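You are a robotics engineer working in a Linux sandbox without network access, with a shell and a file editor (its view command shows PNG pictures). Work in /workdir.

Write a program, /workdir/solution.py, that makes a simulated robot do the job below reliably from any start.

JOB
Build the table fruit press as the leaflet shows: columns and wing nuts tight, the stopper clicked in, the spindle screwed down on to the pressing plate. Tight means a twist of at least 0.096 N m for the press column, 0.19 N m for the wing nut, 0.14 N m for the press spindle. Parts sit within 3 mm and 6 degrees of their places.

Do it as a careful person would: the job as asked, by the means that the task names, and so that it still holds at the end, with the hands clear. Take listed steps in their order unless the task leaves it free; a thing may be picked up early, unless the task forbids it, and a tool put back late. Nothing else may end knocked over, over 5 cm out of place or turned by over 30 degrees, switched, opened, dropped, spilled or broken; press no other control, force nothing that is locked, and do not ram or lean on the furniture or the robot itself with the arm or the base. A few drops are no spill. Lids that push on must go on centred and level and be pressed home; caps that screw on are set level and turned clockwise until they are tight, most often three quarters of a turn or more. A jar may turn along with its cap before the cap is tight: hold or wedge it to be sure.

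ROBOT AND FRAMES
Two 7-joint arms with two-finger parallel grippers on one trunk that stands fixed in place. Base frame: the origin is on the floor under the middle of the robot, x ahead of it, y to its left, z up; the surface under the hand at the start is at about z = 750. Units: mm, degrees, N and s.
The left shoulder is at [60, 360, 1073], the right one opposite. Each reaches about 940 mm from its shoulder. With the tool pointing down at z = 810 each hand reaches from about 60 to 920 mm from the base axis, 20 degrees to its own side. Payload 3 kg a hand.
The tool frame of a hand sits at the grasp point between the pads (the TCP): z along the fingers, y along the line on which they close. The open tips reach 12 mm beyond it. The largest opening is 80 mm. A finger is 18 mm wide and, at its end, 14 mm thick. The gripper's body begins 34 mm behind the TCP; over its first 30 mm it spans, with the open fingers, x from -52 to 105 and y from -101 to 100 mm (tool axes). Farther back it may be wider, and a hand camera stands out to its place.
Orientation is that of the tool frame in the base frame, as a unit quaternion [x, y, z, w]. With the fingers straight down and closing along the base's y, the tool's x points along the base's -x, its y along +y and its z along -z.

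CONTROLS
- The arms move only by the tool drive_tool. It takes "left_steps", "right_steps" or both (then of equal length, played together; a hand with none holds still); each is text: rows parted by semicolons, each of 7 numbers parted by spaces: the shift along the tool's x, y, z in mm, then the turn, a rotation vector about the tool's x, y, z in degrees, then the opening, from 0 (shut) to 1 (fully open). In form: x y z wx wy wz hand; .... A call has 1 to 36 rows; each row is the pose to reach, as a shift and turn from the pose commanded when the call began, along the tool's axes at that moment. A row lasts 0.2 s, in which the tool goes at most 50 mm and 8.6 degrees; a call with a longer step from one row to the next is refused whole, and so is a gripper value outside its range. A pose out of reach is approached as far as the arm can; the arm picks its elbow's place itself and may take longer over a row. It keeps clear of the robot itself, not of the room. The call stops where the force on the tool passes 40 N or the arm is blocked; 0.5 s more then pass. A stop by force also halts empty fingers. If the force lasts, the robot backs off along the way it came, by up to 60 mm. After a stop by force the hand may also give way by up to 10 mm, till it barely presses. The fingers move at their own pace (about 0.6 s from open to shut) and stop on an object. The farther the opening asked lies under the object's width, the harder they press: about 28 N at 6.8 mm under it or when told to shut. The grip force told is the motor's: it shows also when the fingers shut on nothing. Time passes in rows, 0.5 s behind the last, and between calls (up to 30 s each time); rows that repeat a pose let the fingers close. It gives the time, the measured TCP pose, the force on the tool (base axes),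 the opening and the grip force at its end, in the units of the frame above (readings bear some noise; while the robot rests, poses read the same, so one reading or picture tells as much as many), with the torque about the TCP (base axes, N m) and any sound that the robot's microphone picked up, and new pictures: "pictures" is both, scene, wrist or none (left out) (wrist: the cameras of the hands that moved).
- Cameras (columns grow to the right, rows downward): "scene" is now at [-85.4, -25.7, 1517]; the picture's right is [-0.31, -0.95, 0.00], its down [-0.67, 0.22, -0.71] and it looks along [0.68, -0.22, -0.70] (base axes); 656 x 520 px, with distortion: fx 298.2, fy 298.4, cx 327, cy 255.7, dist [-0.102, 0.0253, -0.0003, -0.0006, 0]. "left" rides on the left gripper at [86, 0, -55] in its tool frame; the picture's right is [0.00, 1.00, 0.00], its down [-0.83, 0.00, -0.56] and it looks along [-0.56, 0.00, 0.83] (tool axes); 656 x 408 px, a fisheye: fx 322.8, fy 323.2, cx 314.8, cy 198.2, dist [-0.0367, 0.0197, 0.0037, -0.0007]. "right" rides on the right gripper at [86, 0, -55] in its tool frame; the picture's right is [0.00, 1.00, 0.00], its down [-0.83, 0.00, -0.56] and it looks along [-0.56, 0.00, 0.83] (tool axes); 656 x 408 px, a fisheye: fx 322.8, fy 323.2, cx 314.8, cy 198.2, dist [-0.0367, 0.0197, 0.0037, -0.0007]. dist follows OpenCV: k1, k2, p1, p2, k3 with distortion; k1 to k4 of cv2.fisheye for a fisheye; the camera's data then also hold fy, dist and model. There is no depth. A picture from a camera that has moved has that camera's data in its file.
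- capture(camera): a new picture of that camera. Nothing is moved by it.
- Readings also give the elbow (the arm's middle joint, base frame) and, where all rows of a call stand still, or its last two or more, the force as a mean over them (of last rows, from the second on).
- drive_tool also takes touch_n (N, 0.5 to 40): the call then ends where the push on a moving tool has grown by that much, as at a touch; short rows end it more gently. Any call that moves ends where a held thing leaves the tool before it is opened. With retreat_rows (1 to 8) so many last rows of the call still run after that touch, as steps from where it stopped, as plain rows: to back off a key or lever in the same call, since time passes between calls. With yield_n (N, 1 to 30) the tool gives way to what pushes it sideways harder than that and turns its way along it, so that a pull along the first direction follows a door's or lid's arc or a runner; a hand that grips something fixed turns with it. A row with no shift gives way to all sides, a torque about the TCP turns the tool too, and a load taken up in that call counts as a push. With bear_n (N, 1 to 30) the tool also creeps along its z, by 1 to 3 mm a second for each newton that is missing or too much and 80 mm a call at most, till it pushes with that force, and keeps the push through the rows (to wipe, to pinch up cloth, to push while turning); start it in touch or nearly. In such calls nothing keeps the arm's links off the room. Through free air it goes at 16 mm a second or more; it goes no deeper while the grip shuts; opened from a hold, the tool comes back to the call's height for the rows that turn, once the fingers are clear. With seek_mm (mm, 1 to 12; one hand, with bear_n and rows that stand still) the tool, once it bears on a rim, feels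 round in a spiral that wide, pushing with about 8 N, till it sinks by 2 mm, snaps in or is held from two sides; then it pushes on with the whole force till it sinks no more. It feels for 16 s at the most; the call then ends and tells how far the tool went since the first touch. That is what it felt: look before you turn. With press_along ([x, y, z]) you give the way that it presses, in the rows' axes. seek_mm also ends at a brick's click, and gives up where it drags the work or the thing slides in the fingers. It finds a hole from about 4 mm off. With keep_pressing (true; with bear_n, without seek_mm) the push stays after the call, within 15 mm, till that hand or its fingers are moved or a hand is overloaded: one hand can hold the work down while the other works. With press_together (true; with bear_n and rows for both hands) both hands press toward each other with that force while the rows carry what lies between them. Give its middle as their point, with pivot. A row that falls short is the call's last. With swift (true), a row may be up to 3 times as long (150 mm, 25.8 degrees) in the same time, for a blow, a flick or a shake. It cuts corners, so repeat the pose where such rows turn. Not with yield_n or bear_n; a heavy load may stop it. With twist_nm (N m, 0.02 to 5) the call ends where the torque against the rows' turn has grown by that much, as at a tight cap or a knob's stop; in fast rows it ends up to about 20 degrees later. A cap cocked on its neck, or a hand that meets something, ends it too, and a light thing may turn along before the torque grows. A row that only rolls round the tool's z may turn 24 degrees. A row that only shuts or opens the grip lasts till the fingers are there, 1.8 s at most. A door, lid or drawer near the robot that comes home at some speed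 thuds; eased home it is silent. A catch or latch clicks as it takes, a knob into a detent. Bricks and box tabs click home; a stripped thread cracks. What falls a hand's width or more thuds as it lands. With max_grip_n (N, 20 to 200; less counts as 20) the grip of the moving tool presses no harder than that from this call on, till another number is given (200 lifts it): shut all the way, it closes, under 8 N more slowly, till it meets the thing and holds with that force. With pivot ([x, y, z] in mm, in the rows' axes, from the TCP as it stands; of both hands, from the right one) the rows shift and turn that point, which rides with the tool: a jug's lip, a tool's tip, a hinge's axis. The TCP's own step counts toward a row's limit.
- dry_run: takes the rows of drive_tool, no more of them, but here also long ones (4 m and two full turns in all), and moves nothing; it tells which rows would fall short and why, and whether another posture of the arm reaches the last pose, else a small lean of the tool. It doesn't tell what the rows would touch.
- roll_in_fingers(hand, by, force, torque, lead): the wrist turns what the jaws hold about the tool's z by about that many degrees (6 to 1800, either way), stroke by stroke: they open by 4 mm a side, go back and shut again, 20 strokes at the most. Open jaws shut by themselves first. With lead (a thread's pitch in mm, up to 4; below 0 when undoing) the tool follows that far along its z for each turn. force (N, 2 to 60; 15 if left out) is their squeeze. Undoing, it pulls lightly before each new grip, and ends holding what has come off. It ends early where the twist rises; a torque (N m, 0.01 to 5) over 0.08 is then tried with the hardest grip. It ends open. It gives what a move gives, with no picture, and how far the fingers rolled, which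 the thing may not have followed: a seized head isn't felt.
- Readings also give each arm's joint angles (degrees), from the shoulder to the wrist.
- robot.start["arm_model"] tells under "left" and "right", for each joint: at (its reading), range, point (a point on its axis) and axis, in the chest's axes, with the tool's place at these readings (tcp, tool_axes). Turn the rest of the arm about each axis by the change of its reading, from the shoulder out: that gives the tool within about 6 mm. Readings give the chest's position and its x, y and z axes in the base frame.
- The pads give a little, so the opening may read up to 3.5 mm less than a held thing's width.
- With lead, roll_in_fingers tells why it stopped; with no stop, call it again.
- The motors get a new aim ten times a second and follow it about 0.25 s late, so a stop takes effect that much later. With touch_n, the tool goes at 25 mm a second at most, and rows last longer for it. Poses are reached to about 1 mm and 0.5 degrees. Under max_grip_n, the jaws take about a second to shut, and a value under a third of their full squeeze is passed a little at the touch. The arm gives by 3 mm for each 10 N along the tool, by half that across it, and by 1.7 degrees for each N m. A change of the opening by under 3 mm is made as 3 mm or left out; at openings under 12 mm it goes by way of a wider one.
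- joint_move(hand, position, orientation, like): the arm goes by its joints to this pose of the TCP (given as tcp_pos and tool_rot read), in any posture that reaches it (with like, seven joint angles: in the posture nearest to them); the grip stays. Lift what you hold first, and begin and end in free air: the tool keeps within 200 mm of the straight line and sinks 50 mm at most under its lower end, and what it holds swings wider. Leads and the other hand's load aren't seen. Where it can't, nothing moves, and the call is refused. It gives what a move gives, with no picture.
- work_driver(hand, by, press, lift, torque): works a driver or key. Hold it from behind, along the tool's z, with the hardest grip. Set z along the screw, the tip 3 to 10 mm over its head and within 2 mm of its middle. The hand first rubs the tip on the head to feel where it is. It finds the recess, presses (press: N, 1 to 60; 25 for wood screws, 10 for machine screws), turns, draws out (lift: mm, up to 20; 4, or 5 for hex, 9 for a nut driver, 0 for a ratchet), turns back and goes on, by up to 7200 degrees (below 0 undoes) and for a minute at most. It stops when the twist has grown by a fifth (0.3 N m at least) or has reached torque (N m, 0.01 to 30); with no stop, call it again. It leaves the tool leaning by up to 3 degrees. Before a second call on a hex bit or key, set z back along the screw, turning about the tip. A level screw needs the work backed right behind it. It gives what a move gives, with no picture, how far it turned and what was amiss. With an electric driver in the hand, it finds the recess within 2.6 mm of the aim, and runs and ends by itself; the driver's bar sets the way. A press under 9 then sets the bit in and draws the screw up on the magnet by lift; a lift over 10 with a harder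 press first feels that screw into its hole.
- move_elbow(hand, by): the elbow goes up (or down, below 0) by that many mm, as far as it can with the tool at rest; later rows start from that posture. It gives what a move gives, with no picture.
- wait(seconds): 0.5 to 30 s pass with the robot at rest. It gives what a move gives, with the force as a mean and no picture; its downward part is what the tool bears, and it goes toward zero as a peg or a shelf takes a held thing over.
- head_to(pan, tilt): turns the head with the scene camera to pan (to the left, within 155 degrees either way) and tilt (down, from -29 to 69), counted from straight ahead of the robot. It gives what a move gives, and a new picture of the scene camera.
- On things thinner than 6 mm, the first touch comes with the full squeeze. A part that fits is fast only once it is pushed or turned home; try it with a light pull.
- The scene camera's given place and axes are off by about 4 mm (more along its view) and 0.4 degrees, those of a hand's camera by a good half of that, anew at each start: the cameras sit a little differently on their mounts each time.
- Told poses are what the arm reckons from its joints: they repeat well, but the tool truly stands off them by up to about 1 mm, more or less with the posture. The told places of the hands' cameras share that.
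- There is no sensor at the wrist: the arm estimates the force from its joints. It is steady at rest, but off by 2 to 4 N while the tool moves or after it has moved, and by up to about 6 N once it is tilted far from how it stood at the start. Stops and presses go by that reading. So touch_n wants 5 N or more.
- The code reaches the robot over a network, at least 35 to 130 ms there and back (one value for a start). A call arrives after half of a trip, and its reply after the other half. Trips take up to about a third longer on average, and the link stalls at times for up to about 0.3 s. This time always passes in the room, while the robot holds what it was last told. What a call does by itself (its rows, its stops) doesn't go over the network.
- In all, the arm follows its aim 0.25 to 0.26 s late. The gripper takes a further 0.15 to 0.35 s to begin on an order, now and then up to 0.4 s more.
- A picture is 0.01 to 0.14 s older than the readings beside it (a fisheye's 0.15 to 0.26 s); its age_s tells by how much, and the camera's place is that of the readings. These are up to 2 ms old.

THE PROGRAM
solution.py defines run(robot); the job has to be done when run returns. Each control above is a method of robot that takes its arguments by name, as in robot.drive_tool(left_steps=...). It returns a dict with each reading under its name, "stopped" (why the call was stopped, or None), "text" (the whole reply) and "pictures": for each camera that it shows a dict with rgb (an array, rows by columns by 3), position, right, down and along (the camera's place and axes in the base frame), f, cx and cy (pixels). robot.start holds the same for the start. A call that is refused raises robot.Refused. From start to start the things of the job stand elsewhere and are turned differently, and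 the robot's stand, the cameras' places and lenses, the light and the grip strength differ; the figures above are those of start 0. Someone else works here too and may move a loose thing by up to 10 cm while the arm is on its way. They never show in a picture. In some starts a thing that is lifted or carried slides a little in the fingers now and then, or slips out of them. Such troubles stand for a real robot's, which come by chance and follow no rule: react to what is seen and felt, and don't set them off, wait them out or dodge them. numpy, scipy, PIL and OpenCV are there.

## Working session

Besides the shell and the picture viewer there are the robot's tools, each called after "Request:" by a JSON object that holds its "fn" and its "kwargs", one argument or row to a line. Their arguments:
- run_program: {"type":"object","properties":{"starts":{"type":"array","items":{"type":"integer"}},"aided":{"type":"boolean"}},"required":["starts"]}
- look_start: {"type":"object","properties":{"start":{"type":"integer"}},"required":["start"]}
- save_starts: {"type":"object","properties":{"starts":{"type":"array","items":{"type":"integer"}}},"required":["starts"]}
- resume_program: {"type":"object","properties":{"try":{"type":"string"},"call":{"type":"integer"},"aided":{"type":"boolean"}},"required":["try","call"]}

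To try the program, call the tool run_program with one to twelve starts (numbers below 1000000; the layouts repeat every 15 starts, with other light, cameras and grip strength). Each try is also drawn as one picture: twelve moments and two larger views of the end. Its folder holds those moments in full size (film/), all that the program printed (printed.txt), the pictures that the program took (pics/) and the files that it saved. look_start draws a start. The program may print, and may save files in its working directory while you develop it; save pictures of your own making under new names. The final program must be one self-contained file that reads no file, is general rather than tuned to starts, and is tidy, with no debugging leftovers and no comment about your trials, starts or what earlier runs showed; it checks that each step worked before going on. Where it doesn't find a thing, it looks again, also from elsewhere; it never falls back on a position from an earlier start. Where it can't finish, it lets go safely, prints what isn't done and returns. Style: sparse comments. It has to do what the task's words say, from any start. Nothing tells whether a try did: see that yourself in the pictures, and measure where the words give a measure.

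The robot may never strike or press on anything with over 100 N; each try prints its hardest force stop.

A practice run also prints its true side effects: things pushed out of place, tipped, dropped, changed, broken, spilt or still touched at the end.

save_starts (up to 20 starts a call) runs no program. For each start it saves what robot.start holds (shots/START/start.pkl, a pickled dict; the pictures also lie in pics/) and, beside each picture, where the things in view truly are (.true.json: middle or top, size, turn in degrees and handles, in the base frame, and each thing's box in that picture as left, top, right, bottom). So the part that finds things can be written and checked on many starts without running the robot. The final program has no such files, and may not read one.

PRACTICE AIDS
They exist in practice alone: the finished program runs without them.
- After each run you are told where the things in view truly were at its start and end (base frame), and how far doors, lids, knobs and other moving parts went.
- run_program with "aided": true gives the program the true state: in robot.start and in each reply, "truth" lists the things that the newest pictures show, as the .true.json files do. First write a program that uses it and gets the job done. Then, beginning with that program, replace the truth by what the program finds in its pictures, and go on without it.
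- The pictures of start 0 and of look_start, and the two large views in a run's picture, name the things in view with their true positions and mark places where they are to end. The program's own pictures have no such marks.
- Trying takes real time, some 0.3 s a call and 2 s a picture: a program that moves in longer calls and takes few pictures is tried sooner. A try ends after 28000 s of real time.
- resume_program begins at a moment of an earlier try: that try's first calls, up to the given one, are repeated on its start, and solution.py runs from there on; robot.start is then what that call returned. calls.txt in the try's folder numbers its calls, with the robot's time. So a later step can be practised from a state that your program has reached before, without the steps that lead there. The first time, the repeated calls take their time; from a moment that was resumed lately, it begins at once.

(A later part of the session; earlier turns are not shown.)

```bash
cd /workdir && cat src/35_world.py
```

```text
# ---------------------------------------------------------------- the kit

class Grip:
    """Where the middle of the pads meets a part. With no `axis` they may close from any side of it.

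    A `rough` grip serves only to lay the part down elsewhere; a `level` one closes level however the part is rolled.
    """

    def __init__(self, point, axis, width, cost=0.0, rough=False, level=False):
        self.point, self.axis, self.width = np.array(point, float), axis, width
        self.cost, self.rough, self.level = cost, rough, level


class Thread:
    """How far a part sinks and turns till it is tight, and the way of the fingers between strokes.

    `loose` is the twist that the wrist may read while the part runs freely; a stroke stops at `limit`.
    """

    def __init__(self, travel, degrees, loose, limit, stroke, opening, lift=0):
        self.travel, self.degrees, self.loose, self.limit = travel, degrees, loose, limit
        self.stroke, self.opening, self.lift = stroke, opening, lift

    def sunk(self, turned):
        return self.travel * min(1, turned / self.degrees)


class Kind:
    """A kind of part.

    `rests` are the ways in which it can lie, each with the turn after which it looks the same. `seats` are its
    places on the base and `stands` those on the board, each with the depth by which it enters them.
    """

    def __init__(self, name, shape, rests, grips, seats, stands=(), rounded=False, thread=None, least=0.24):
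        self.name, self.shape, self.rests, self.grips = name, shape, rests, grips
        self.seats, self.stands, self.rounded, self.thread, self.least = seats, stands, rounded, thread, least
        self.travel = thread.travel if thread else 0


class Part(Thing):
    """A part; its pose is None while it is held or lost. `hints` are poses in which it may have been left."""

    def __init__(self, kind, pose=None):
        super().__init__(kind.shape, pose)
        self.kind, self.in_stand = kind, pose is not None
        self.seat, self.proof, self.fast, self.done, self.tries = None, 0, False, False, 0
        self.last_seen, self.doubted, self.hints, self.views = None, np.zeros(3), [], []


LEVEL = np.eye(3)
PINS = [frame((x, y, 0)) for x, y in ((-15, -190), (50, -190), (-90, -270), (-90, -340))]
RISERS = frame((150, 0, 10))
KINDS = {kind.name: kind for kind in (
    Kind('stopper', STOPPER, [(turn(X, 86), 360), (turn(X, 180), 0)],
         [Grip((0, 0, 31.5), None, 17.5), Grip((0, 0, 34), None, 17.5, 0.4), Grip((0, 0, 36), None, 17.5, 1.2),
          Grip((0, 0, 24), None, 17, 1, rough=True), Grip((0, 0, 13), None, 15.4, 1, rough=True),
          Grip((0, 0, 19.2), Z, 38.4, 2, rough=True)],
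         seats=[(frame((-71, 0, 18.5)), 5.8)], stands=[(frame((-90, -190, 5.3)), 7)], rounded=True),
    Kind('column', COLUMN, [(LEVEL, 0), (SIDEWAYS, 360)],
         [Grip((0, 0, 94), None, 15.7), Grip((0, 0, 75), None, 15.7, rough=True)],
         seats=[(frame((0, y, 40)), 9.5) for y in (-105, 105)], stands=[(pin, 8) for pin in PINS],
         rounded=True, thread=Thread(4, 1050, 0.06, 0.25, 270, 25), least=0.18),
    Kind('slat', SLAT, [(turn(Y, 90), 180), (SIDEWAYS, 180), (LEVEL, 180)],
         [Grip((0, 0, 78), X, 8.4)] + [Grip((0, 0, z), axis, width, (92 - z) / 20, rough=True)
                                       for z in (76, 66, 44) for axis, width in ((X, 8.4), (Y, 22.6))],
         seats=[(moved(pocket, 24 * Z), 16) for pocket in POCKETS], stands=[(slot, 13.5) for slot in SLOTS]),
    Kind('hoop', HOOP, [(LEVEL, 180)],
         [Grip((x, 0, 13), Y, 13.6) for x in (-70, 70)]
         + [Grip(53 * heading(a) + 13 * Z, heading(a), 15.5, 2, rough=True) for a in (45, 90, 135, 225, 270, 315)],
         seats=[(frame((0, 0, 93)), 16)], least=0.3),
    Kind('plate', PLATE, [(LEVEL, 0), (turn(X, 107), 360)],
         [Grip((0, 0, 84), None, 27.8), Grip((0, 0, 90), None, 27.8, 0.5), Grip((0, 0, 55), None, 27.8, 1, rough=True)],
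         seats=[(frame((0, 0, 24)), 16)], rounded=True, least=0.3),
    Kind('bar', BAR, [(LEVEL, 180), (turn(Y, 90), 360)],
         [Grip((0, 0, 13), X, 30), Grip((0, 25, 9), Z, 18, 2, rough=True)]
         + [Grip((0, y, 13), X, 30, abs(y) / 30, rough=abs(y) > 80) for y in (-100, -72, 72, 100)],
         seats=[(frame((0, 0, 133)), 30)]),
    Kind('nut', NUT, [(LEVEL, 180), (turn(X, 124), 360), (SIDEWAYS, 360)],
         [Grip((0, 0, 10.7), Y, 16.1), Grip((0, 0, 14.5), X, 38.4, 1, rough=True, level=True)]
         + [Grip((x, 0, 17), Y, 3.5, 3, rough=True) for x in (-18.5, 18.5)],
         seats=[(frame((0, y, 157.7)), 5.3) for y in (-105, 105)], thread=Thread(6.7, 2190, 0.22, 0.45, 180, 45)),
    Kind('spindle', SPINDLE, [(turn(X, 86), 360)],
         [Grip((0, 0, 72), Y, 19.5)] + [Grip((0, 0, z), None, 11.5, (44 - z) / 9, rough=True) for z in (44, 38, 28, 18)]
         + [Grip((x, 0, 71.7), axis, 9.6, 3, rough=True) for x in (-28, 28) for axis in (Y, Z)],
         seats=[(frame((0, 0, 136)), 19)], stands=[(frame((-15, -305, 2)), 24)],
         thread=Thread(13, 1400, 0.18, 0.45, 180, 32, 22)))}


# ---------------------------------------------------------------- the table top

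@functools.lru_cache(48)
def footprint(shape, pose_bytes):
    """The top of a shape, in tenths of a millimetre, as pieces of a height map."""
    pose, patches = np.frombuffer(pose_bytes).reshape(4, 4), []
    for points, planes in zip(shape.pieces, shape.planes @ inverse(pose)):
        cells = carry(pose, points)[:, :2] - Relief.CORNER
        low = np.clip(cells.min(0) - 5, 0, Relief.SIZE).astype(int)
        high = np.clip(cells.max(0) + 6, 0, Relief.SIZE).astype(int)
        x, y = (np.arange(low[k], high[k], dtype=np.float32) + Relief.CORNER[k] for k in (0, 1))
        top, bottom = np.inf, -np.inf
        for a, b, c, d in np.unique(planes, axis=0).tolist():
            level = -(a * x[:, None] + b * y + d) / (c if abs(c) > 1e-4 else 1e-4)
            top, bottom = (np.minimum(top, level), bottom) if c > -1e-4 else (top, np.maximum(bottom, level))
        patches.append((np.s_[low[0]:high[0], low[1]:high[1]], np.where(top >= bottom, 10 * top + 0.5, 0).astype(np.int16)))
    return patches


class Relief:
    """A height map of things, which can be read with the things widened or narrowed."""
    CORNER, SIZE = (370, -920), (830, 1640)

    def __init__(self, things):
        self.maps = {0: np.zeros(self.SIZE, np.int16)}
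        for thing in things:
            for cells, top in footprint(thing.shape, thing.pose.tobytes()):
                np.maximum(self.maps[0][cells], top, out=self.maps[0][cells])

    def height(self, points, widen=0):
        if widen not in self.maps:
            form = cv2.MORPH_ELLIPSE if abs(widen) < 10 else cv2.MORPH_RECT
            kernel = cv2.getStructuringElement(form, (2 * abs(widen) + 1,) * 2)
            self.maps[widen] = (cv2.dilate if widen > 0 else cv2.erode)(self.maps[0], kernel)
        x, y = (np.clip(points[..., k] - (self.CORNER[k] - 0.5), 0, self.SIZE[k] - 1).astype(np.int32) for k in (0, 1))
        return self.maps[widen].take(x * self.SIZE[1] + y) * np.float32(0.1)

    def rise(self, points, widen=0):
        """How far the points have to rise to be clear."""
        return (self.height(points, widen) - points[..., 2]).max(-1)


def oddness(views, table, skipped, points):
    """How thickly unexplained edges lie about each point, in the views that show it against the table."""
    levels = [np.full(len(points), np.nan)]
    for view in views:
        uv, distance = view.project(points), norm(points - view.eye, axis=1)
        bare = view.cover(table, 0) & ~view.hidden & ~view.cover(skipped, 2)
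        shown = view.inside(uv, 12) & bare[view.cell(uv)] & (distance < 480)
        dense = cv2.GaussianBlur((view.strange & bare).astype(np.float32), (0, 0), 9)
        levels.append(np.where(shown, np.minimum(dense[view.cell(uv)], 0.1), np.nan))
    count = np.isfinite(levels).sum(0)
    return (np.nansum(np.sqrt(levels), 0) / (count + 0.5)) ** 2


def attitudes(kind, at, ground, odd):
    """How a part may be turned that rests near a point; if `odd`, when it leans on something."""
    if odd:
        return [turn(Z, yaw) @ turn(X, lean) @ turn(Z, roll) for yaw in range(0, 360, 15) for lean in range(18, 163, 18)
                for roll in range(0, 1 if kind.rounded else 180, 45)]
    radius, leans = kind.shape.radius, [LEVEL]
    around = np.array([heading(a) for a in range(0, 360, 30)])
    slope = np.clip(ground.height(at + 0.8 * radius * around), at[2] - 14, at[2] + 14) @ around
    if norm(slope) > 8:
        leans += [turn(unit(np.cross(slope, Z)), share * np.degrees(12 / radius)) for share in (0.4, 0.8, 1.2)]
    return [lean @ turn(Z, yaw) @ rest for rest, period in kind.rests for lean in leans for yaw in range(0, max(period, 1), 12)]


def guesses(shape, at, rots, views, ground):
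    """For each attitude, the likeliest pose near a point with the shape on the ground; the best first."""
    step = 1.2 + shape.radius / 17
    shifts, found = grid(*[step * np.arange(-7, 8)] * 2), []
    for rot in rots:
        pose = frame(at - rot @ shape.middle, rot)
        points = carry(pose, shape.points[::len(shape.points) // 80 + 1])
        rise = ground.rise(points + shifts[:, None], -3)
        scores = sweep(shape, moved(pose, np.median(rise) * Z), shifts + np.outer(rise - np.median(rise), Z), views, 0.7 * step)
        best = scores.argmax()
        found.append((scores[best], moved(pose, shifts[best] + rise[best] * Z)))
    return sorted(found, key=lambda guess: -guess[0])


def anneal(shape, pose, views, ground):
    """The likeliest pose near this one with the shape on the ground, leaning or not, by a shrinking cloud of tries."""
    chance, scatter = np.random.default_rng(0), np.diag([4.0, 4, 1, 11, 11, 8]) ** 2
    for blur in np.geomspace(2 + shape.radius / 30, 0.5, 16):
        changes, middle = chance.multivariate_normal(np.zeros(6), scatter, 400), carry(pose, shape.middle)
        rise = ground.rise(displaced(carry(pose, shape.points[::len(shape.points) // 250 + 1]), changes, middle), -1)
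        changes[:, 2] += rise - np.clip(rise, -2, 1.5)
        best = changes[np.argsort(-sweep(shape, pose, changes, views, blur, 200))[:40]]
        scatter = (scatter + best.T @ best / len(best)) / 2
        pose = frame(middle) @ nudge(best.mean(0)) @ frame(-middle) @ pose
    return pose


def nearest_rest(kind, rest, down):
    """A way to rest, spun about the part's axis to come nearest to how it rests now."""
    return max((rest @ turn(Z, a) for a in range(0, 360, 3 if kind.rounded else 180)), key=lambda rot: -rot[2] @ down)


def rested(kind, pose, ground):
    """The nearest pose in which a part lies on level ground."""
    down = downward(pose)
    rest = max((nearest_rest(kind, rest, down) for rest, _ in kind.rests), key=lambda rot: -rot[2] @ down)
    pose = spun(pose, between(-rest[2], down), 1, kind.shape.middle)
    return moved(pose, ground.rise(carry(pose, kind.shape.points), -2) * Z)


def settle(kind, pose, views, things, spread, rough=True):
    """Fits a part. Gives the agreement and the pose."""
    shape = kind.shape
    pivot = frame(carry(pose, shape.middle), turn(Z, bearing(pose[:3, 2])))
    if rough:
        pose = fit(shape, pose, views, things, spread, pivot, (7, 5, 4, 3))
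        if not kind.rounded and tilt(pose) < 30:
            pose = slide(shape, [spun(pose, Z, a) for a in range(0, 180, 5)], np.zeros((1, 3)), views, 1.2)
    pose = fit(shape, pose, views, things, spread, pivot, (4, 3, 2, 2) if rough else (2, 2))
    taken = any(norm(carry(pose, shape.middle) - thing.middle) < 9 for thing in things if thing.shape is shape)
    return 0 if taken else agreement(shape, pose, views, things), pose


def polish(kind, pose, views, things, ground):
    """Fits a part as lying level and, in doubt, as leaning."""
    shape = kind.shape
    best = settle(kind, rested(kind, pose, ground), views, things, (4, 4, 0.01, 4 if shape is SPINDLE else 0.01, 0.01, 10))
    if best[0] < kind.least + 0.05 or shape is SPINDLE or np.ptp(ground.height(carry(best[1], shape.points))) > 1:
        for start in (pose, best[1]):
            score, found = settle(kind, anneal(shape, start, views, ground), views, things, (2, 2, 2, 3, 3, 3), False)
            best = best_of([best, (score - (0.01 if shape is SPINDLE else 0.04), found)])
    rise = ground.rise(carry(best[1], shape.points), -2)
    return best[0], moved(best[1], rise * Z) if abs(rise) < 2.5 else best[1]


def locate(kind, views, things, near=None, reach=1000, hints=(), odd=False):
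    """How well the views show a part that is not among the things, and in which pose."""
    for view in views:
        view.explain(things)
    shape, best = kind.shape, (0, None)
    skipped = [thing for thing in things if isinstance(thing, Part) and not (odd and thing.done)]
    ground = Relief([thing for thing in things if not isinstance(thing, Part) or thing.done])
    for hint in hints:
        sunk = ground.rise(carry(hint, shape.points), -2)
        if abs(sunk) > 3:
            best = best_of([best, settle(kind, hint, views, things, (1.5, 1.5, 1, 2, 2, 4))])
        if sunk <= 3:
            best = best_of([best, polish(kind, hint, views, things, ground)])
    points = grid(np.arange(380, 1150, 5), np.arange(-890, 690, 5))
    points[:, 2] = ground.height(points, 6)
    points = points[(points[:, 2] > 0) & (Relief([t for t in things if t.shape is LEAFLET]).height(points) == 0)]
    if near is not None:
        points = points[norm((points - near)[:, :2], axis=1) < reach]
    heat = oddness(views, [thing for thing in things if thing.shape is TABLE], skipped, points + 8 * Z)
    for peak in range(14):
        if not len(heat) or heat.max() < 0.004 or best[0] > kind.least + 0.09:
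            break
        at = points[heat.argmax()]
        for _ in range(3):
            close = norm((points - at)[:, :2], axis=1) < 1.2 * shape.radius
            at = heat[close] ** 2 @ points[close] / (heat[close] ** 2).sum()
        heat[heat.argmax()] = 0
        heat[norm((points - at)[:, :2], axis=1) < 8 + 0.6 * shape.radius] = 0
        at[2] = ground.height(at)
        sharp = sorted((view for view in views if view.shows(at + 8 * Z)), key=lambda view: norm(view.eye - at))[:4]
        for propped in {False, odd and peak < 3}:
            for score, pose in guesses(shape, at, attitudes(kind, at, ground, propped), sharp, ground)[:3]:
                if score > 0.5 * kind.least and best[0] < kind.least + 0.15:
                    best = best_of([best, polish(kind, pose, sharp, things, ground)])
    return best
```

```bash
cd /workdir && cat src/40_plan.py
```

```text
# ---------------------------------------------------------------- planning

Grasp = collections.namedtuple('Grasp', 'pose opening width short cost rough')
Goal = collections.namedtuple('Goal', 'host local depth cost')
Leg = collections.namedtuple('Leg', 'cost arm grasp source goal')
BACK = frame(-35 * Z)
MOST_LEAN = 63


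def skin(low, high, step):
    """Points on the faces of a box."""
    lines = [np.linspace(a, b, int(np.ceil((b - a) / step)) + 1) for a, b in zip(low, high)]
    points = np.stack(np.meshgrid(*lines), -1).reshape(-1, 3)
    return points[(np.isclose(points, low) | np.isclose(points, high)).any(1)]


BODY = np.concatenate([skin(piece.min(0), piece.max(0), 17) for piece in PALM.pieces + CAMERA.pieces])
TIP = np.concatenate([skin((-9, 0, -7), (9, 14, 12), 6.4)] + [
    skin((-10, inner, z), (10, outer, z), 10) for z, inner, outer in ((-13, 2, 18), (-19, 4, 22), (-25, 5, 26), (-32, 8, 26))])
FACE = skin((-7, 0, -4.5), (7, 0, 10.5), 1.3)


def tips(gap):
    return carry(np.array(fingers(gap)), TIP).reshape(-1, 3)


def meets(shape, points, margin=0):
    points = points[((points > shape.points.min(0) - 2) & (points < shape.points.max(0) + 2)).all(1)]
    return ((shape.planes[..., :3] @ points.T + shape.planes[..., 3:]).max(1) < margin).any()


def holds(shape, grasp):
    """Whether both pads meet the part, and nothing else of the hand does."""
    coming = np.concatenate([np.r_[tips(grasp.opening), BODY] - back * Z for back in (0, 12, 24)])
    pads = [carry(grasp.pose @ finger, FACE) for finger in fingers(grasp.width - 4)]
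    return (all(meets(shape, pad) for pad in pads) and not meets(shape, carry(grasp.pose, coming), 1.5)
            and not meets(shape, carry(grasp.pose, tips(grasp.width + 1.5))))


def grasps(kind, down):
    """The ways to take a part that rests with this direction of it downward, as tool poses in its frame."""
    found, lying = [], abs(down[2]) < 0.9
    for grip, sign, skew in itertools.product(kind.grips, (1, -1), (0, -8, 8, -16, 16)):
        y = sign * (grip.axis if grip.axis is not None else unit(np.cross(Z, down)) if lying else Y)
        if grip.level and abs(dot(y, down)) < 0.5:
            y = turn(down, skew) @ unit(y - dot(y, down) * down)
        elif skew:
            continue
        below = unit(down - dot(down, y) * y)
        low = (kind.shape.points @ down).max() - grip.point @ down < 35
        for pitch in np.arange(-180, 180, 7.5):
            z = turn(y, pitch) @ (unit(y[2] * y - Z) if abs(y[2]) < 0.5 else below)
            if dot(z, down) < np.cos(np.radians(MOST_LEAN)) or abs(dot(y, down)) > 0.65:
                continue
            for short, spare in itertools.product((0, 2, 4, 6, 7.5, 9) if low or lying else (0, 3), (12, 7)):
                pose = frame(grip.point - short * below - 3 * z, np.array([np.cross(y, z), y, z]).T)
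                cost = grip.cost + 0.1 * short + (short / 7) ** 4 + 0.8 * (spare < 12) + abs(skew) / 6
                rough = grip.rough or bool(kind.thread and (pitch or short))
                found.append(Grasp(pose, grip.width + spare, grip.width, short, cost, rough))
    return found


def strain(arm, tools, relief, lift=0):
    """What tool poses cost the arm: infinite where it can't take them, also when lifted."""
    far, bend, roll, joints = arm.posture(tools)
    raised = tools.copy()
    raised[:, 2, 3] += lift
    far = np.maximum(far, arm.posture(raised)[0])
    cost = (np.degrees(np.arccos(np.clip(-tools[:, 2, 2], -1, 1))) / 35) ** 2 + abs(roll) / 900
    for value, easy, scale, most in ((far, 690, 22, 716), (bend, 5, 22, 45), (abs(roll), 135, 16, 158)):
        cost += np.where(value < most, (np.maximum(value - easy, 0) / scale) ** 2, np.inf)
    for pose in arm.shunned:
        cost += 4 * (norm(tools[:, :3, 3] - pose[:3, 3], axis=1) < 45) * ((tools[:, :3, :3] * pose[:3, :3]).sum((1, 2)) > 2.9)
    return np.where(relief.rise(joints, 40) < -55, cost, np.inf)


def charge(cost, tools, relief, checks):
    """Adds to the cost of each pose at which points of the hand come too near to things."""
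    for points, widen, margin, price in checks:
        live = np.flatnonzero(np.isfinite(cost))
        for some in np.array_split(live, len(live) * len(points) // 100000 + 1):
            cost[some] += np.where(relief.rise(carry(tools[some], points), widen) > -margin, price, 0)
    return cost


def sight(relief, targets, tools):
    """Whether the way from each target to the hand's camera is free."""
    way = carry(tools, LENS[None, :3, 3]) - targets[:, None]
    return relief.rise(targets[:, None] + way * np.linspace(0.08, 0.8, 19)[:, None]) < 0


def prices(arm, options, poses, wanted, relief, lift):
    """The cost of holding a part with each grasp at each pose, for the wanted pairs."""
    table = np.full((len(options), len(poses)), np.inf)
    hands, lift = np.array([option.pose for option in options]), np.broadcast_to(lift, len(poses))
    wanted = wanted & (hands[:, :3, 2] @ -poses[:, 2, :3].T > np.cos(np.radians(MOST_LEAN)))
    sizes = np.array([(option.opening, option.width) for option in options])
    for opening, width in np.unique(sizes, axis=0):
        rows, columns = np.nonzero(wanted & (sizes == (opening, width)).all(1)[:, None])
        near = np.r_[tips(opening), tips(width)[::3]]
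        checks = ((BODY[::11], 9, 5, np.inf), (near[::9], 2, 1, np.inf), (near, 2, 1, np.inf), (BODY, 9, 5, np.inf),
                  (carry(BACK, near[::3]), 5, 1, np.inf), (carry(BACK, BODY), 9, 5, np.inf),
                  (near[::2], 5, 1, 0.6), (BODY[::3], 18, 12, 0.6))
        for first in range(0, len(rows), 5000):
            row, column = rows[first:first + 5000], columns[first:first + 5000]
            tools = poses[column] @ hands[row]
            cost = charge(strain(arm, tools, relief, lift[column]), tools, relief, checks)
            table[row, column] = cost + 0.4 * ~sight(relief, poses[column, :3, 3] + 25 * Z, moved_up(tools, 25))
    return table


def moved_up(poses, by):
    return frame(by * Z) @ poses


def legs(arms, kind, sources, goals, here, there):
    """For each of the poses in which a part may rest, the cheapest way to one of the goals, or None."""
    every, best = grasps(kind, downward(sources[0])) if goals else [], [None] * len(sources)
    sources, targets = np.array(sources), np.array([goal.host.pose @ goal.local for goal in goals])
    final = np.array([goal.host.shape is BASE for goal in goals])
    for arm, first in itertools.product(arms, range(0, len(every), 300)):
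        options = every[first:first + 300]
        allowed = ~np.outer([option.rough for option in options], final)
        probe = prices(arm, options, sources, allowed.any(1)[:, None], here, 30) if len(sources) < 50 else None
        leave = prices(arm, options, targets, allowed if probe is None else allowed & np.isfinite(probe).any(1)[:, None],
                       there, np.where(final, 90, 30)) + [goal.cost for goal in goals]
        live = [np.isfinite(row).any() and holds(kind.shape, option) for option, row in zip(options, leave)]
        take = prices(arm, options, sources, np.array(live)[:, None], here, 30) if probe is None else probe
        total = take + np.where(live, leave.min(1) + [option.cost for option in options], np.inf)[:, None]
        total += norm(sources[:, :3, 3] - arm.pose[:3, 3], axis=1) / 1200
        for source, option in enumerate(total.argmin(0)):
            if total[option, source] < (best[source].cost if best[source] else np.inf):
                best[source] = Leg(total[option, source], arm, options[option], sources[source],
                                   goals[leave[option].argmin()])
    return best


def takings(part):
    """The poses in which a part may be gripped as if it stood so, each with a cost."""
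    if part.kind.rounded:
        return [(spun(part.pose, Z, a), 0) for a in range(0, 360, 15)]
    if part.shape is SLAT:
        flipped = spun(part.pose, X if abs(part.pose[2, 0]) > 0.7 else Y, 180, SLAT.middle)
        return [(pose, 0) for pose in (part.pose, flipped) if pose[2, 2] > -0.25]
    skews = (0, -4, 4, -8, 8, -11, 11, -14, 14) if part.shape is BAR else (0,)
    return [(spun(part.pose, Y, a, (0, 0, 13)), abs(a) / 4) for a in skews]


def places(kind, host, holes, others):
    """Goals at those of the seats or stands that are empty."""
    step = 15 if kind.rounded or kind.thread else 180
    return [Goal(host, spun(local, Z, a), depth, 0) for local, depth in holes for a in range(0, 360, step)
            if all(norm((host.pose @ local - thing.pose)[:3, 3]) > 15 for thing in others if thing.shape is kind.shape)]


def stands(kind, board, things, avoid=()):
    """Goals at those stands that no part is in the way of."""
    loose = Relief([thing for thing in things if isinstance(thing, Part)])
    return [goal for goal in places(kind, board, kind.stands, things)
            if not loose.height(carry(board.pose @ goal.local, kind.shape.points[::7]), 5).any()
            and all(norm(((board.pose @ goal.local)[:3, 3] - point)[:2]) > reach for point, reach in avoid)]


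def spots(kind, rest, board, relief, near, avoid=()):
    """Goals on bare, flat ground."""
    shape, found = kind.shape, []
    cloud = np.concatenate([scale * (shape.points[::len(shape.points) // 70 + 1] - shape.middle) for scale in (1, 0.6, 0.2)])
    centres = grid(np.arange(-122, 160, 35), np.arange(-490, 491, 35))
    for yaw in range(0, 360, 30):
        rot = turn(Z, yaw) @ rest
        points = carry(board.pose, centres[:, None] + cloud @ rot.T)
        top = relief.height(points, 12).max(1)
        flat = (top - relief.height(points, -6).min(1) < 0.7) & (abs(top - board.pose[2, 3] + 6) < 7)
        for point, reach in avoid:
            flat &= norm((points - point)[..., :2], axis=2).min(1) > reach
        costs = norm((points.mean(1) - near)[:, :2], axis=1) / 400
        costs += sum(0.5 * (relief.height(points, widen).max(1) > top + 13) for widen in (22, 40))
        for centre, level, cost in zip(centres[flat], top[flat] - board.pose[2, 3], costs[flat]):
            pose = at_height(frame(centre - rot @ shape.middle, rot), level - (shape.points @ rot[2]).min())
            found.append(Goal(board, pose, 0, cost))
    return found


def leaning(kind, goals, down):
    """The goals, and the same with the part let go while it still leans towards how it rested before."""
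    found = list(goals)
    if goals and not goals[0].depth:
        first = goals[0].local
        way, points = between(downward(first), down), kind.shape.points
        for angle in {min(most, norm(way)) for most in (12, 24, 34)}:
            if angle > 1:
                lean = spun(np.eye(4), unit(way), -angle, kind.shape.middle)
                rise = frame((carry(first, points)[:, 2].min() - carry(first @ lean, points)[:, 2].min()) * Z)
                found += [goal._replace(local=rise @ goal.local @ lean, cost=goal.cost + (angle / 19) ** 2) for goal in goals]
    return found


def route(arms, part, base, board, now, later, direct=True, avoid=()):
    """The first leg of the cheapest way to a seat, by way of stands or bare ground if need be.

    The things stand as in `now` for that leg and as in `later` for those after it. `avoid` holds points,
    each with the distance that the part is to keep from it.
    """
    sources, extras = zip(*takings(part))
    kind, down = part.kind, downward(sources[0])
    here, there, both = Relief(now), Relief(later), Relief(now + later)
    rests = [LEVEL] if kind.shape in (HOOP, PLATE, BAR, NUT) else []
    lying = [nearest_rest(kind, rest, down) for rest, _ in kind.rests if rest[2, 2] < 0.9 and (not rests or down[2] > -0.7)]
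    rests += sorted(lying, key=lambda rot: rot[2] @ down)[:1]
    stations = [functools.partial(stands, kind, board, now + later, [*avoid, (part.middle, 8)])] * bool(kind.stands) + [
        functools.partial(spots, kind, nearest_rest(kind, rest, down), board, both, part.middle, avoid) for rest in rests]
    onward = places(kind, base, kind.seats, later)
    goals, best = onward if direct else [], None
    for station in [list] + stations:
        stops = station()
        if stops:
            ways = legs(arms, kind, [board.pose @ stop.local for stop in stops], onward, there, there)
            stops = [stop._replace(cost=stop.cost + way.cost + 3) for stop, way in zip(stops, ways) if way]
            goals = leaning(kind, sorted(stops, key=lambda stop: stop.cost)[:700], down)
            onward = onward + goals
        for leg, extra in zip(legs(arms, kind, sources, goals, here, here), extras):
            too_loose = leg and leg.goal.host is base and extra > 1
            if leg and not too_loose and (not best or leg.cost + extra < best.cost):
                best = leg._replace(cost=leg.cost + extra)
        if best and best.cost < 10:
            break
        goals = []
    return best


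def viewpoint(arm, target, distance, relief, earlier):
    """The best pose, and its cost, from which the hand's camera sees a point other than as in the earlier views."""
    tools, costs = [], []
    for yaw, lean, farther in itertools.product(range(0, 360, 15), (0, 17, 34), (1, 1.2, 1.5)):
        rot = turn(Z, yaw) @ turn(Y, lean) @ DOWN
        along = rot @ LENS[:3, 2]
        tools.append(frame(target - farther * distance * along - rot @ LENS[:3, 3], rot))
        alike = sum(max(0, 1 - norm(between(unit(target - view.eye), along)) / 50) for view in earlier)
        costs.append(4 * (farther - 1) + 4 * alike)
    tools = np.array(tools)
    costs += strain(arm, tools, relief) + abs(arm.posture(tools)[2] - arm.posture(arm.aim)[2]) / 250
    costs += 3 * ~sight(relief, np.tile(target + 4 * Z, (len(tools), 1)), tools)
    costs = charge(costs, tools, relief, [(np.r_[tips(80), BODY][::2], 22, 18, np.inf)])
    return costs.min(), tools[costs.argmin()]


def overpass(arm, start, goal, relief, points):
    """The two corners of a way up, across and down that keeps the points clear of things."""
    level = max(start[2, 3], goal[2, 3])
    poses = np.array([at_height(start, level)] + arm.steps(at_height(start, level), [at_height(goal, level)], 20, 8))
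    cloud = carry(poses, points)
    rise = max(0, relief.rise(cloud, 22).max() + 18, relief.rise(arm.posture(poses)[3], 40).max() + 60)
    if norm((goal - start)[:2, 3]) > 60:
        rise = max(rise, 880 - cloud[..., 2].min())
    return [arm.in_reach(at_height(pose, level + rise)) for pose in (start, goal)]
```

```bash
cd /workdir && sed -n 1,310p src/50_job.py
```

```text
# ---------------------------------------------------------------- the job

SURVEY = {'right': [(170, -20), (130, -190), (130, -360), (20, -470), (-90, -350), (-90, -190), (-130, -20)],
          'left': [(-50, 280), (-100, 150), (130, 130), (130, 330), (-50, 300)]}
PECKS = [(0, 0), (0, 1.3), (0, -1.3), (1.2, 0), (-1.2, 0), (1.2, 1.5), (-1.2, 1.5), (-1.2, -1.5), (1.2, -1.5),
         (0, 2.8), (0, -2.8)]
SPIRAL = [0.56 * np.sqrt(k) * heading(137.5 * k)[:2] for k in range(20)]
DROOP = 0.15  # How far a load may sag, for each millimetre that it reaches beyond the fingers.
PATIENCE = 2400  # Seconds after which no new try is begun.


class Job:
    def __init__(self, robot):
        self.robot = robot
        self.right, self.left = self.arms = Arm(robot, 'right'), Arm(robot, 'left')
        self.base = self.board = self.leaflet = None
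        self.fixed, self.parts = [], []

    def things(self, *but):
        return [thing for thing in self.fixed + self.parts if thing.pose is not None and thing not in but]

    # Moving and looking

    def park(self, arm):
        if norm((arm.pose - arm.home)[:3, 3]) > 30:
            self.go(arm, arm.home, arm.opening)

    def go(self, arm, goal, opening):
        """Goes up, across and down, as high as the things on the way ask for."""
        points = np.r_[tips(max(opening, arm.opening, arm.gap)), BODY][::2]
        if arm.load:
            held = carry(arm.hold, arm.load.shape.points[::3])
            points = np.r_[points, held + DROOP * np.outer(norm(held[:, :2], axis=1), Z)]
        pace, relief = (45, 15) if arm.load else (70, 19), Relief(self.things())
        for unwound in (False, True):
            if unwound:
                arm.unwind()
            up, over = overpass(arm, arm.aim, goal, relief, points)
            if not arm.can_pass([up, over, goal]):
                continue
            rising = arm.steps(arm.aim, [up, up], *pace) if up[2, 3] > arm.aim[2, 3] + 2 else []
            poses = arm.steps(up, [over, over, goal] if over[2, 3] > goal[2, 3] + 2 else [goal], *pace) + [goal] * 2
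            if arm.drive(rising + poses, [arm.opening] * len(rising) + [opening] * len(poses), 8, swift=True):
                miss = inverse(arm.aim) @ arm.pose
                arm.aim = arm.aim @ nudge(0.5 * np.r_[miss[:3, 3], rotvec(miss[:3, :3])])
                return
            if arm.stopped:
                break
        arm.shunned.append(goal)
        raise Trouble('the %s arm did not get there' % arm.side)

    def travel(self, arm, goal, opening):
        self.park(self.left if arm is self.right else self.right)
        self.go(arm, goal, opening)

    def look(self, target, count=1, distance=200, arms=None, earlier=()):
        """Views of a point from several sides."""
        views, relief = [], Relief(self.things())
        for _ in range(count):
            choices = [(*viewpoint(arm, target, distance, relief, [*earlier, *views]), arm) for arm in arms or self.arms]
            cost, pose, arm = min(choices, key=lambda one: one[0] + norm((one[1] - one[2].pose)[:3, 3]) / 300)
            if np.isfinite(cost):
                self.travel(arm, pose, 80)
                views.append(arm.view())
        return views

    def survey(self, arm, earlier=()):
        views = []
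        for x, y in SURVEY[arm.side]:
            target = carry(self.board.pose, (x, y, 8))
            near = [view for view in [*earlier, *views] if norm(view.project(target) - view.centre) < 60]
            views += self.look(target, 1, 250, [arm], near)
        return views

    # Finding things

    def lay_out(self, board):
        """Puts down what the kit has at set places on its board."""
        self.board = Thing(BOARD, board)
        self.fixed = [self.base, self.board, self.leaflet, Thing(LABEL, board), Thing(TABLE, board @ frame((-174, 0, -12)))]
        homes = {'column': PINS[:2], 'slat': SLOTS[::-1], 'bar': [RISERS], 'nut': [None] * 2}
        self.parts = [Part(kind, None if home is None else board @ home)
                      for kind in KINDS.values() for home in homes.get(kind.name, [None])]

    def find_bench(self):
        picture = self.robot.start['pictures']['scene']
        for pan in (-10, -35, 15, None):
            scene = View(picture)
            at, score = red_disc(scene, 795)
            if score > 0.5:
                break
            if pan is None:
                raise Trouble('the base of the press is not in sight')
            for arm in self.arms:
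                self.park(arm)
            picture = self.robot.head_to(pan=pan, tilt=45)['pictures']['scene']
        self.base, self.leaflet = Thing(BASE, frame((*at[:2], 762))), Thing(LEAFLET, None)
        self.lay_out(self.base.pose)
        scene.explain(self.things())
        turns = [spun(self.base.pose @ frame((265, 0, -12)), Z, a) for a in range(-24, 25, 3)]
        pose = slide(LEAFLET, turns, grid(np.arange(-70, 71, 10), np.arange(-400, 401, 10)), [scene], 8)
        self.leaflet.pose = fit(LEAFLET, pose, [scene], [], (20, 20, 0.1, 0.1, 0.1, 5), pose, (8, 6, 4, 3))

    def measure_base(self):
        """Finds the base and the mounting error of the right hand's camera together."""
        views = []
        for _ in range(3):
            views += self.look(carry(self.base.pose, 30 * Z), 4, 235, [self.right], views)
            find_fingers(views)
            for view in views:
                view.explain([])
            turns = [spun(self.base.pose, Z, a) for a in range(-8, 9, 4)]
            pose = slide(BASE, turns, grid(*[np.arange(-40, 41, 4)] * 2), views, 4)
            spread = (10, 10, 8, 0.01, 0.01, 5)
            pose = fit(BASE, pose, views, [], spread, pose, (8, 6, 4), None, 500)
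            pose = fit(BASE, pose, views, [], spread, pose, (4, 3, 3, 2, 2), LENS_SPREAD, 500)
            if agreement(BASE, pose, views, []) > 0.2:
                self.base, self.right.lens = Thing(BASE, pose), inverse(views[0].told) @ views[0].pose
                self.lay_out(pose)
                return views
        raise Trouble('the base of the press is not clear to see')

    def take_stock(self):
        self.find_bench()
        views = self.measure_base() + self.survey(self.right)
        board = self.board.pose
        self.lay_out(fit(BOARD, board, views, self.things(self.board), (1.5, 1.5, 0.01, 0.01, 0.01, 1), board, most=800))
        lefts = self.survey(self.left)
        find_fingers(lefts)
        board = self.board.pose
        self.lay_out(fit(BOARD, board, lefts, self.things(self.board), (0.5, 0.5, 0.3, 0.01, 0.01, 0.1), board,
                         (6, 4, 3, 2, 2), LENS_SPREAD, 800))
        self.left.lens = inverse(lefts[0].told) @ lefts[0].pose
        views += lefts
        self.leaflet.pose = fit(LEAFLET, self.leaflet.pose, views, self.things(self.leaflet), (10, 10, 0.1, 0.1, 0.1, 3),
                                self.leaflet.pose, (10, 8, 6, 4, 3))
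        for name in ('hoop', 'plate', 'spindle', 'nut', 'stopper'):
            for part in self.of_kind(name):
                score, pose = locate(part.kind, views, self.things())
                part.pose = pose if score > 0.6 * part.kind.least else None
                if score < part.kind.least + 0.03:
                    self.attempt(self.find, part)

    def of_kind(self, name):
        return [part for part in self.parts if part.kind.name == name]

    def find(self, part):
        """Looks closely at a part where it is thought to be, and else searches the table for it."""
        kind, earlier = part.kind, []
        near = part.last_seen if part.pose is None else part.middle
        part.in_stand = False
        for search in range(3):
            if search or near is None:
                earlier += self.survey(self.right, earlier) + self.survey(self.left, earlier)
                pose = locate(kind, earlier[-12:], self.things(part))[1]
                near = None if pose is None else carry(pose, kind.shape.middle)
            for count in (2, 3) * (near is not None):
                part.views = self.look(near, count)
                hints = part.hints + [part.pose] * (part.pose is not None)
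                score, pose = locate(kind, part.views, self.things(part), near, 160, hints, count > 2)
                if score > 0.6 * kind.least:
                    way, near = norm(carry(pose, kind.shape.middle) - near), carry(pose, kind.shape.middle)
                    part.pose, part.last_seen = pose, near
                    if score > kind.least * (1 - 0.15 * search) and way < 30:
                        part.hints, part.seat = [], self.seat_under(part)
                        return
            part.pose = None
        raise Trouble('it is not to be found')

    def seat_under(self, part):
        """The free seat in which a part stands, if any."""
        goals = places(part.kind, self.base, part.kind.seats, self.things(part))
        return next((goal for goal in goals if norm((self.base.pose @ goal.local - part.pose)[:2, 3]) < 3
                     and abs(rotvec((inverse(self.base.pose @ goal.local) @ part.pose)[:3, :3])[2]) < 9
                     and self.sits(part, goal, False)), None)

    def sits(self, part, goal, home):
        """Whether a part's pose is that of its seat: right home, or else on the way there."""
        seat, kind = self.base.pose @ goal.local, part.kind
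        height, lean = (part.pose - seat)[2, 3] + kind.travel, norm(between(part.pose[:3, 2], seat[:3, 2]))
        turned = 0 if kind.rounded or kind.thread else wrap(bearing(part.pose[:3, 0]) - bearing(seat[:3, 0]), 180)
        slack = 0 if home else kind.travel + 1 + 3 * (kind.shape is STOPPER)
        return (-3.5 < height < 2.2 + slack and lean < (4.5 if home or not slack > 1 else 12) and abs(turned) < 5
                and norm((part.pose - seat)[:2, 3]) < (2.5 if home else 4))

    def inspect(self, part, views):
        """Sets the pose of a part that was put in its seat to what the views show; tells whether they show it."""
        seat, kind = self.base.pose @ part.seat.local, part.kind
        pose = frame((*seat[:2, 3], part.pose[2, 3]), turn(Z, bearing(part.pose[:3, 0])))
        rivals = [pose] + [spun(pose, heading(a), lean) for lean in (5, 10, 18) for a in range(0, 360, 45)]
        if not kind.rounded:
            rivals += [spun(pose, Z, a) for a in (range(-90, 90, 5) if kind.thread else range(-20, 21, 4))]
        if part.shape is BAR:
            rivals += [spun(pose, Z, a, (0, y, 0)) for a in range(-24, 25) for y in (-105, 105)]
        rises, others = np.outer(np.arange(-6, part.seat.depth + 8, 1.5), Z), self.things(part)
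        for view in views:
            view.explain(others)
        fits = [fit(part.shape, start, views, others, (0.5, 0.5, 2, 1.5, 1.5, 3), frame(pose[:3, 3]), (5, 3, 2, 2))
                for start in (pose, slide(part.shape, rivals, rises, views, 0.8))]
        score, found = best_of((agreement(part.shape, one, views, others) - price, one) for one, price in zip(fits, (0, 0.06)))
        seen = score > 0.5 * kind.least and (found - seat)[2, 3] > -3 - kind.travel
        part.pose = found if seen else pose
        return seen

    # Carrying parts

    def plan(self, part, later=None, **options):
        """The next leg for a part, one that the arm is known to get through."""
        for _ in range(5):
            now = self.things(part)
            leg = route(self.arms, part, self.base, self.board, now, later or now, **options)
            if not leg:
                return None
            self.park(self.left if leg.arm is self.right else self.right)
            ends = [leg.source @ leg.grasp.pose, leg.goal.host.pose @ leg.goal.local @ leg.grasp.pose]
            ways = [[leg.arm.in_reach(at_height(end, 980)), end] for end in ends]
            if leg.arm.can_pass(ways[0] + ways[0][:1] + ways[1]):
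                return leg
            leg.arm.shunned.append(ends[leg.arm.can_pass(ways[0])])
        return None

    def pick(self, part, leg):
        arm, grasp = leg.arm, leg.grasp
        taking = inverse(part.pose) @ leg.source @ grasp.pose
        self.travel(arm, part.pose @ taking @ BACK, grasp.opening)
        view, others = arm.view(), self.things(part)
        spread = (1.5, 1.5, 0.01, 1.5, 1.5, 2) if part.in_stand else (2, 2, 0.01, 0.01, 0.01, 4)
        pose = fit(part.shape, part.pose, [view] + part.views, others, spread, frame(part.pose[:3, 3]), (6, 4, 3, 2))
        if not view.still_shows(Thing(part.shape, pose), others) and norm(part.middle - part.doubted) > 4:
            part.doubted = part.middle
            raise Trouble('it is no longer where it was')
        part.pose, tool = pose, pose @ taking
        self.lower_round(arm, tool, grasp)
        arm.fingers(0)
        if not -4 < arm.gap - grasp.width < 2.5:
            arm.shunned.append(tool)
            arm.fingers(grasp.opening)
            raise Trouble('the fingers did not shut on it')
        slip = inverse(arm.pose) @ tool
        arm.hold = nudge(np.r_[slip[:3, 3] * [1, 0, 1], rotvec(slip[:3, :3]) * Y]) @ inverse(grasp.pose)
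        arm.load, arm.grasp, arm.first_hold = part, grasp, arm.hold
        part.pose, part.hints, part.views = None, [pose], []
        part.in_stand, part.fast, part.proof = False, False, 0
        arm.shift(24 * Z, step=12)

    def lower_round(self, arm, tool, grasp):
        """Brings the open fingers to a pose; for a low grip, down to just over the ground."""
        arm.move(tool @ frame(-24 * Z))
        if arm.feel((tool - arm.pose)[:3, 3], 7):
            if norm((tool - arm.pose)[:3, 3]) > 2.5:
                arm.shunned.append(tool)
                raise Trouble('the fingers met something')
            arm.shift(0.7 * Z)
        elif grasp.short and Relief(self.fixed).rise(carry(tool, tips(grasp.opening))) > -3.5:
            arm.shift((0.7 if arm.feel(-7 * Z, step=2.5) else 7) * Z)

    def see_load(self, arm, goal, price):
        """Looks whether the part has slid in the fingers, and where its goal is; tells how much that changed."""
        view, host, shape = arm.view(), goal.host, arm.load.shape
        before = (host.pose @ goal.local - arm.pose @ arm.hold)[:3, 3]
        pose = slid(shape, arm.pose @ arm.first_hold, arm.pose @ frame(3 * Z), view, price)
        arm.hold = inverse(arm.pose) @ pose
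        if goal.depth:
            host.pose = fit(host.shape, host.first_pose, [view], self.things(host) + [Thing(shape, pose)],
                            (1.5, 1.5, 0.01, 0.01, 0.01, 0.7), host.pose, (6, 4, 3, 2), most=600)
        return norm((host.pose @ goal.local - pose)[:3, 3] - before)

    @staticmethod
    def above(arm, goal, height, aside=(0, 0)):
        """The tool pose that holds the part this high over its goal."""
        return moved(goal.host.pose @ goal.local @ frame((*aside, 0)), height * Z) @ inverse(arm.hold)

    @staticmethod
    def left_to_go(arm, goal):
        return (arm.pose @ arm.hold - goal.host.pose @ goal.local)[2, 3]

    def enter(self, arm, goal):
        """Lowers the part into its goal, feeling for the way in; tells whether it went in."""
        kind = arm.load.kind
        if not goal.depth:
            arm.move(self.above(arm, goal, 6))
            return arm.feel(-22 * Z)
        pecks = {STOPPER: SPIRAL, SLAT: PECKS}.get(kind.shape)
        height, sill, rim = goal.depth + 3, min(0.6 * goal.depth, goal.depth - 3.5), 0
        for aside in pecks or PECKS[:1] * 2:
            arm.align(self.above(arm, goal, height, aside), arm.hold[:3, 3])
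            touched = arm.feel(-(height + 6) * Z, step=3 if kind.shape is STOPPER else 4.5)
            if touched and not pecks and sill < self.left_to_go(arm, goal) < goal.depth + 6:
                rim = self.left_to_go(arm, goal)
                arm.bear(8, seek_mm=3)
            left = self.left_to_go(arm, goal)
            if left < -3 or left > goal.depth + 10:
                break
            if touched and left < sill + 2 * (left < rim - 3):
                if kind.shape is STOPPER and goal.host is self.base:
                    arm.feel(-8 * Z, 20, 3)
                elif left > 1.5:
                    arm.feel(-(left + 4) * Z, 10)
                return True
            rim = max(rim, left)
            height = 2.5 + (max(left, goal.depth) if kind.shape is STOPPER else left)
        return False

    def put(self, arm, goal):
        cloud = carry(goal.host.pose @ goal.local, arm.load.shape.points)
        low = goal.depth + 10
        high = max(low, Relief(self.things()).rise(cloud, 9) + 10)
        self.travel(arm, self.above(arm, goal, high), 0)
```

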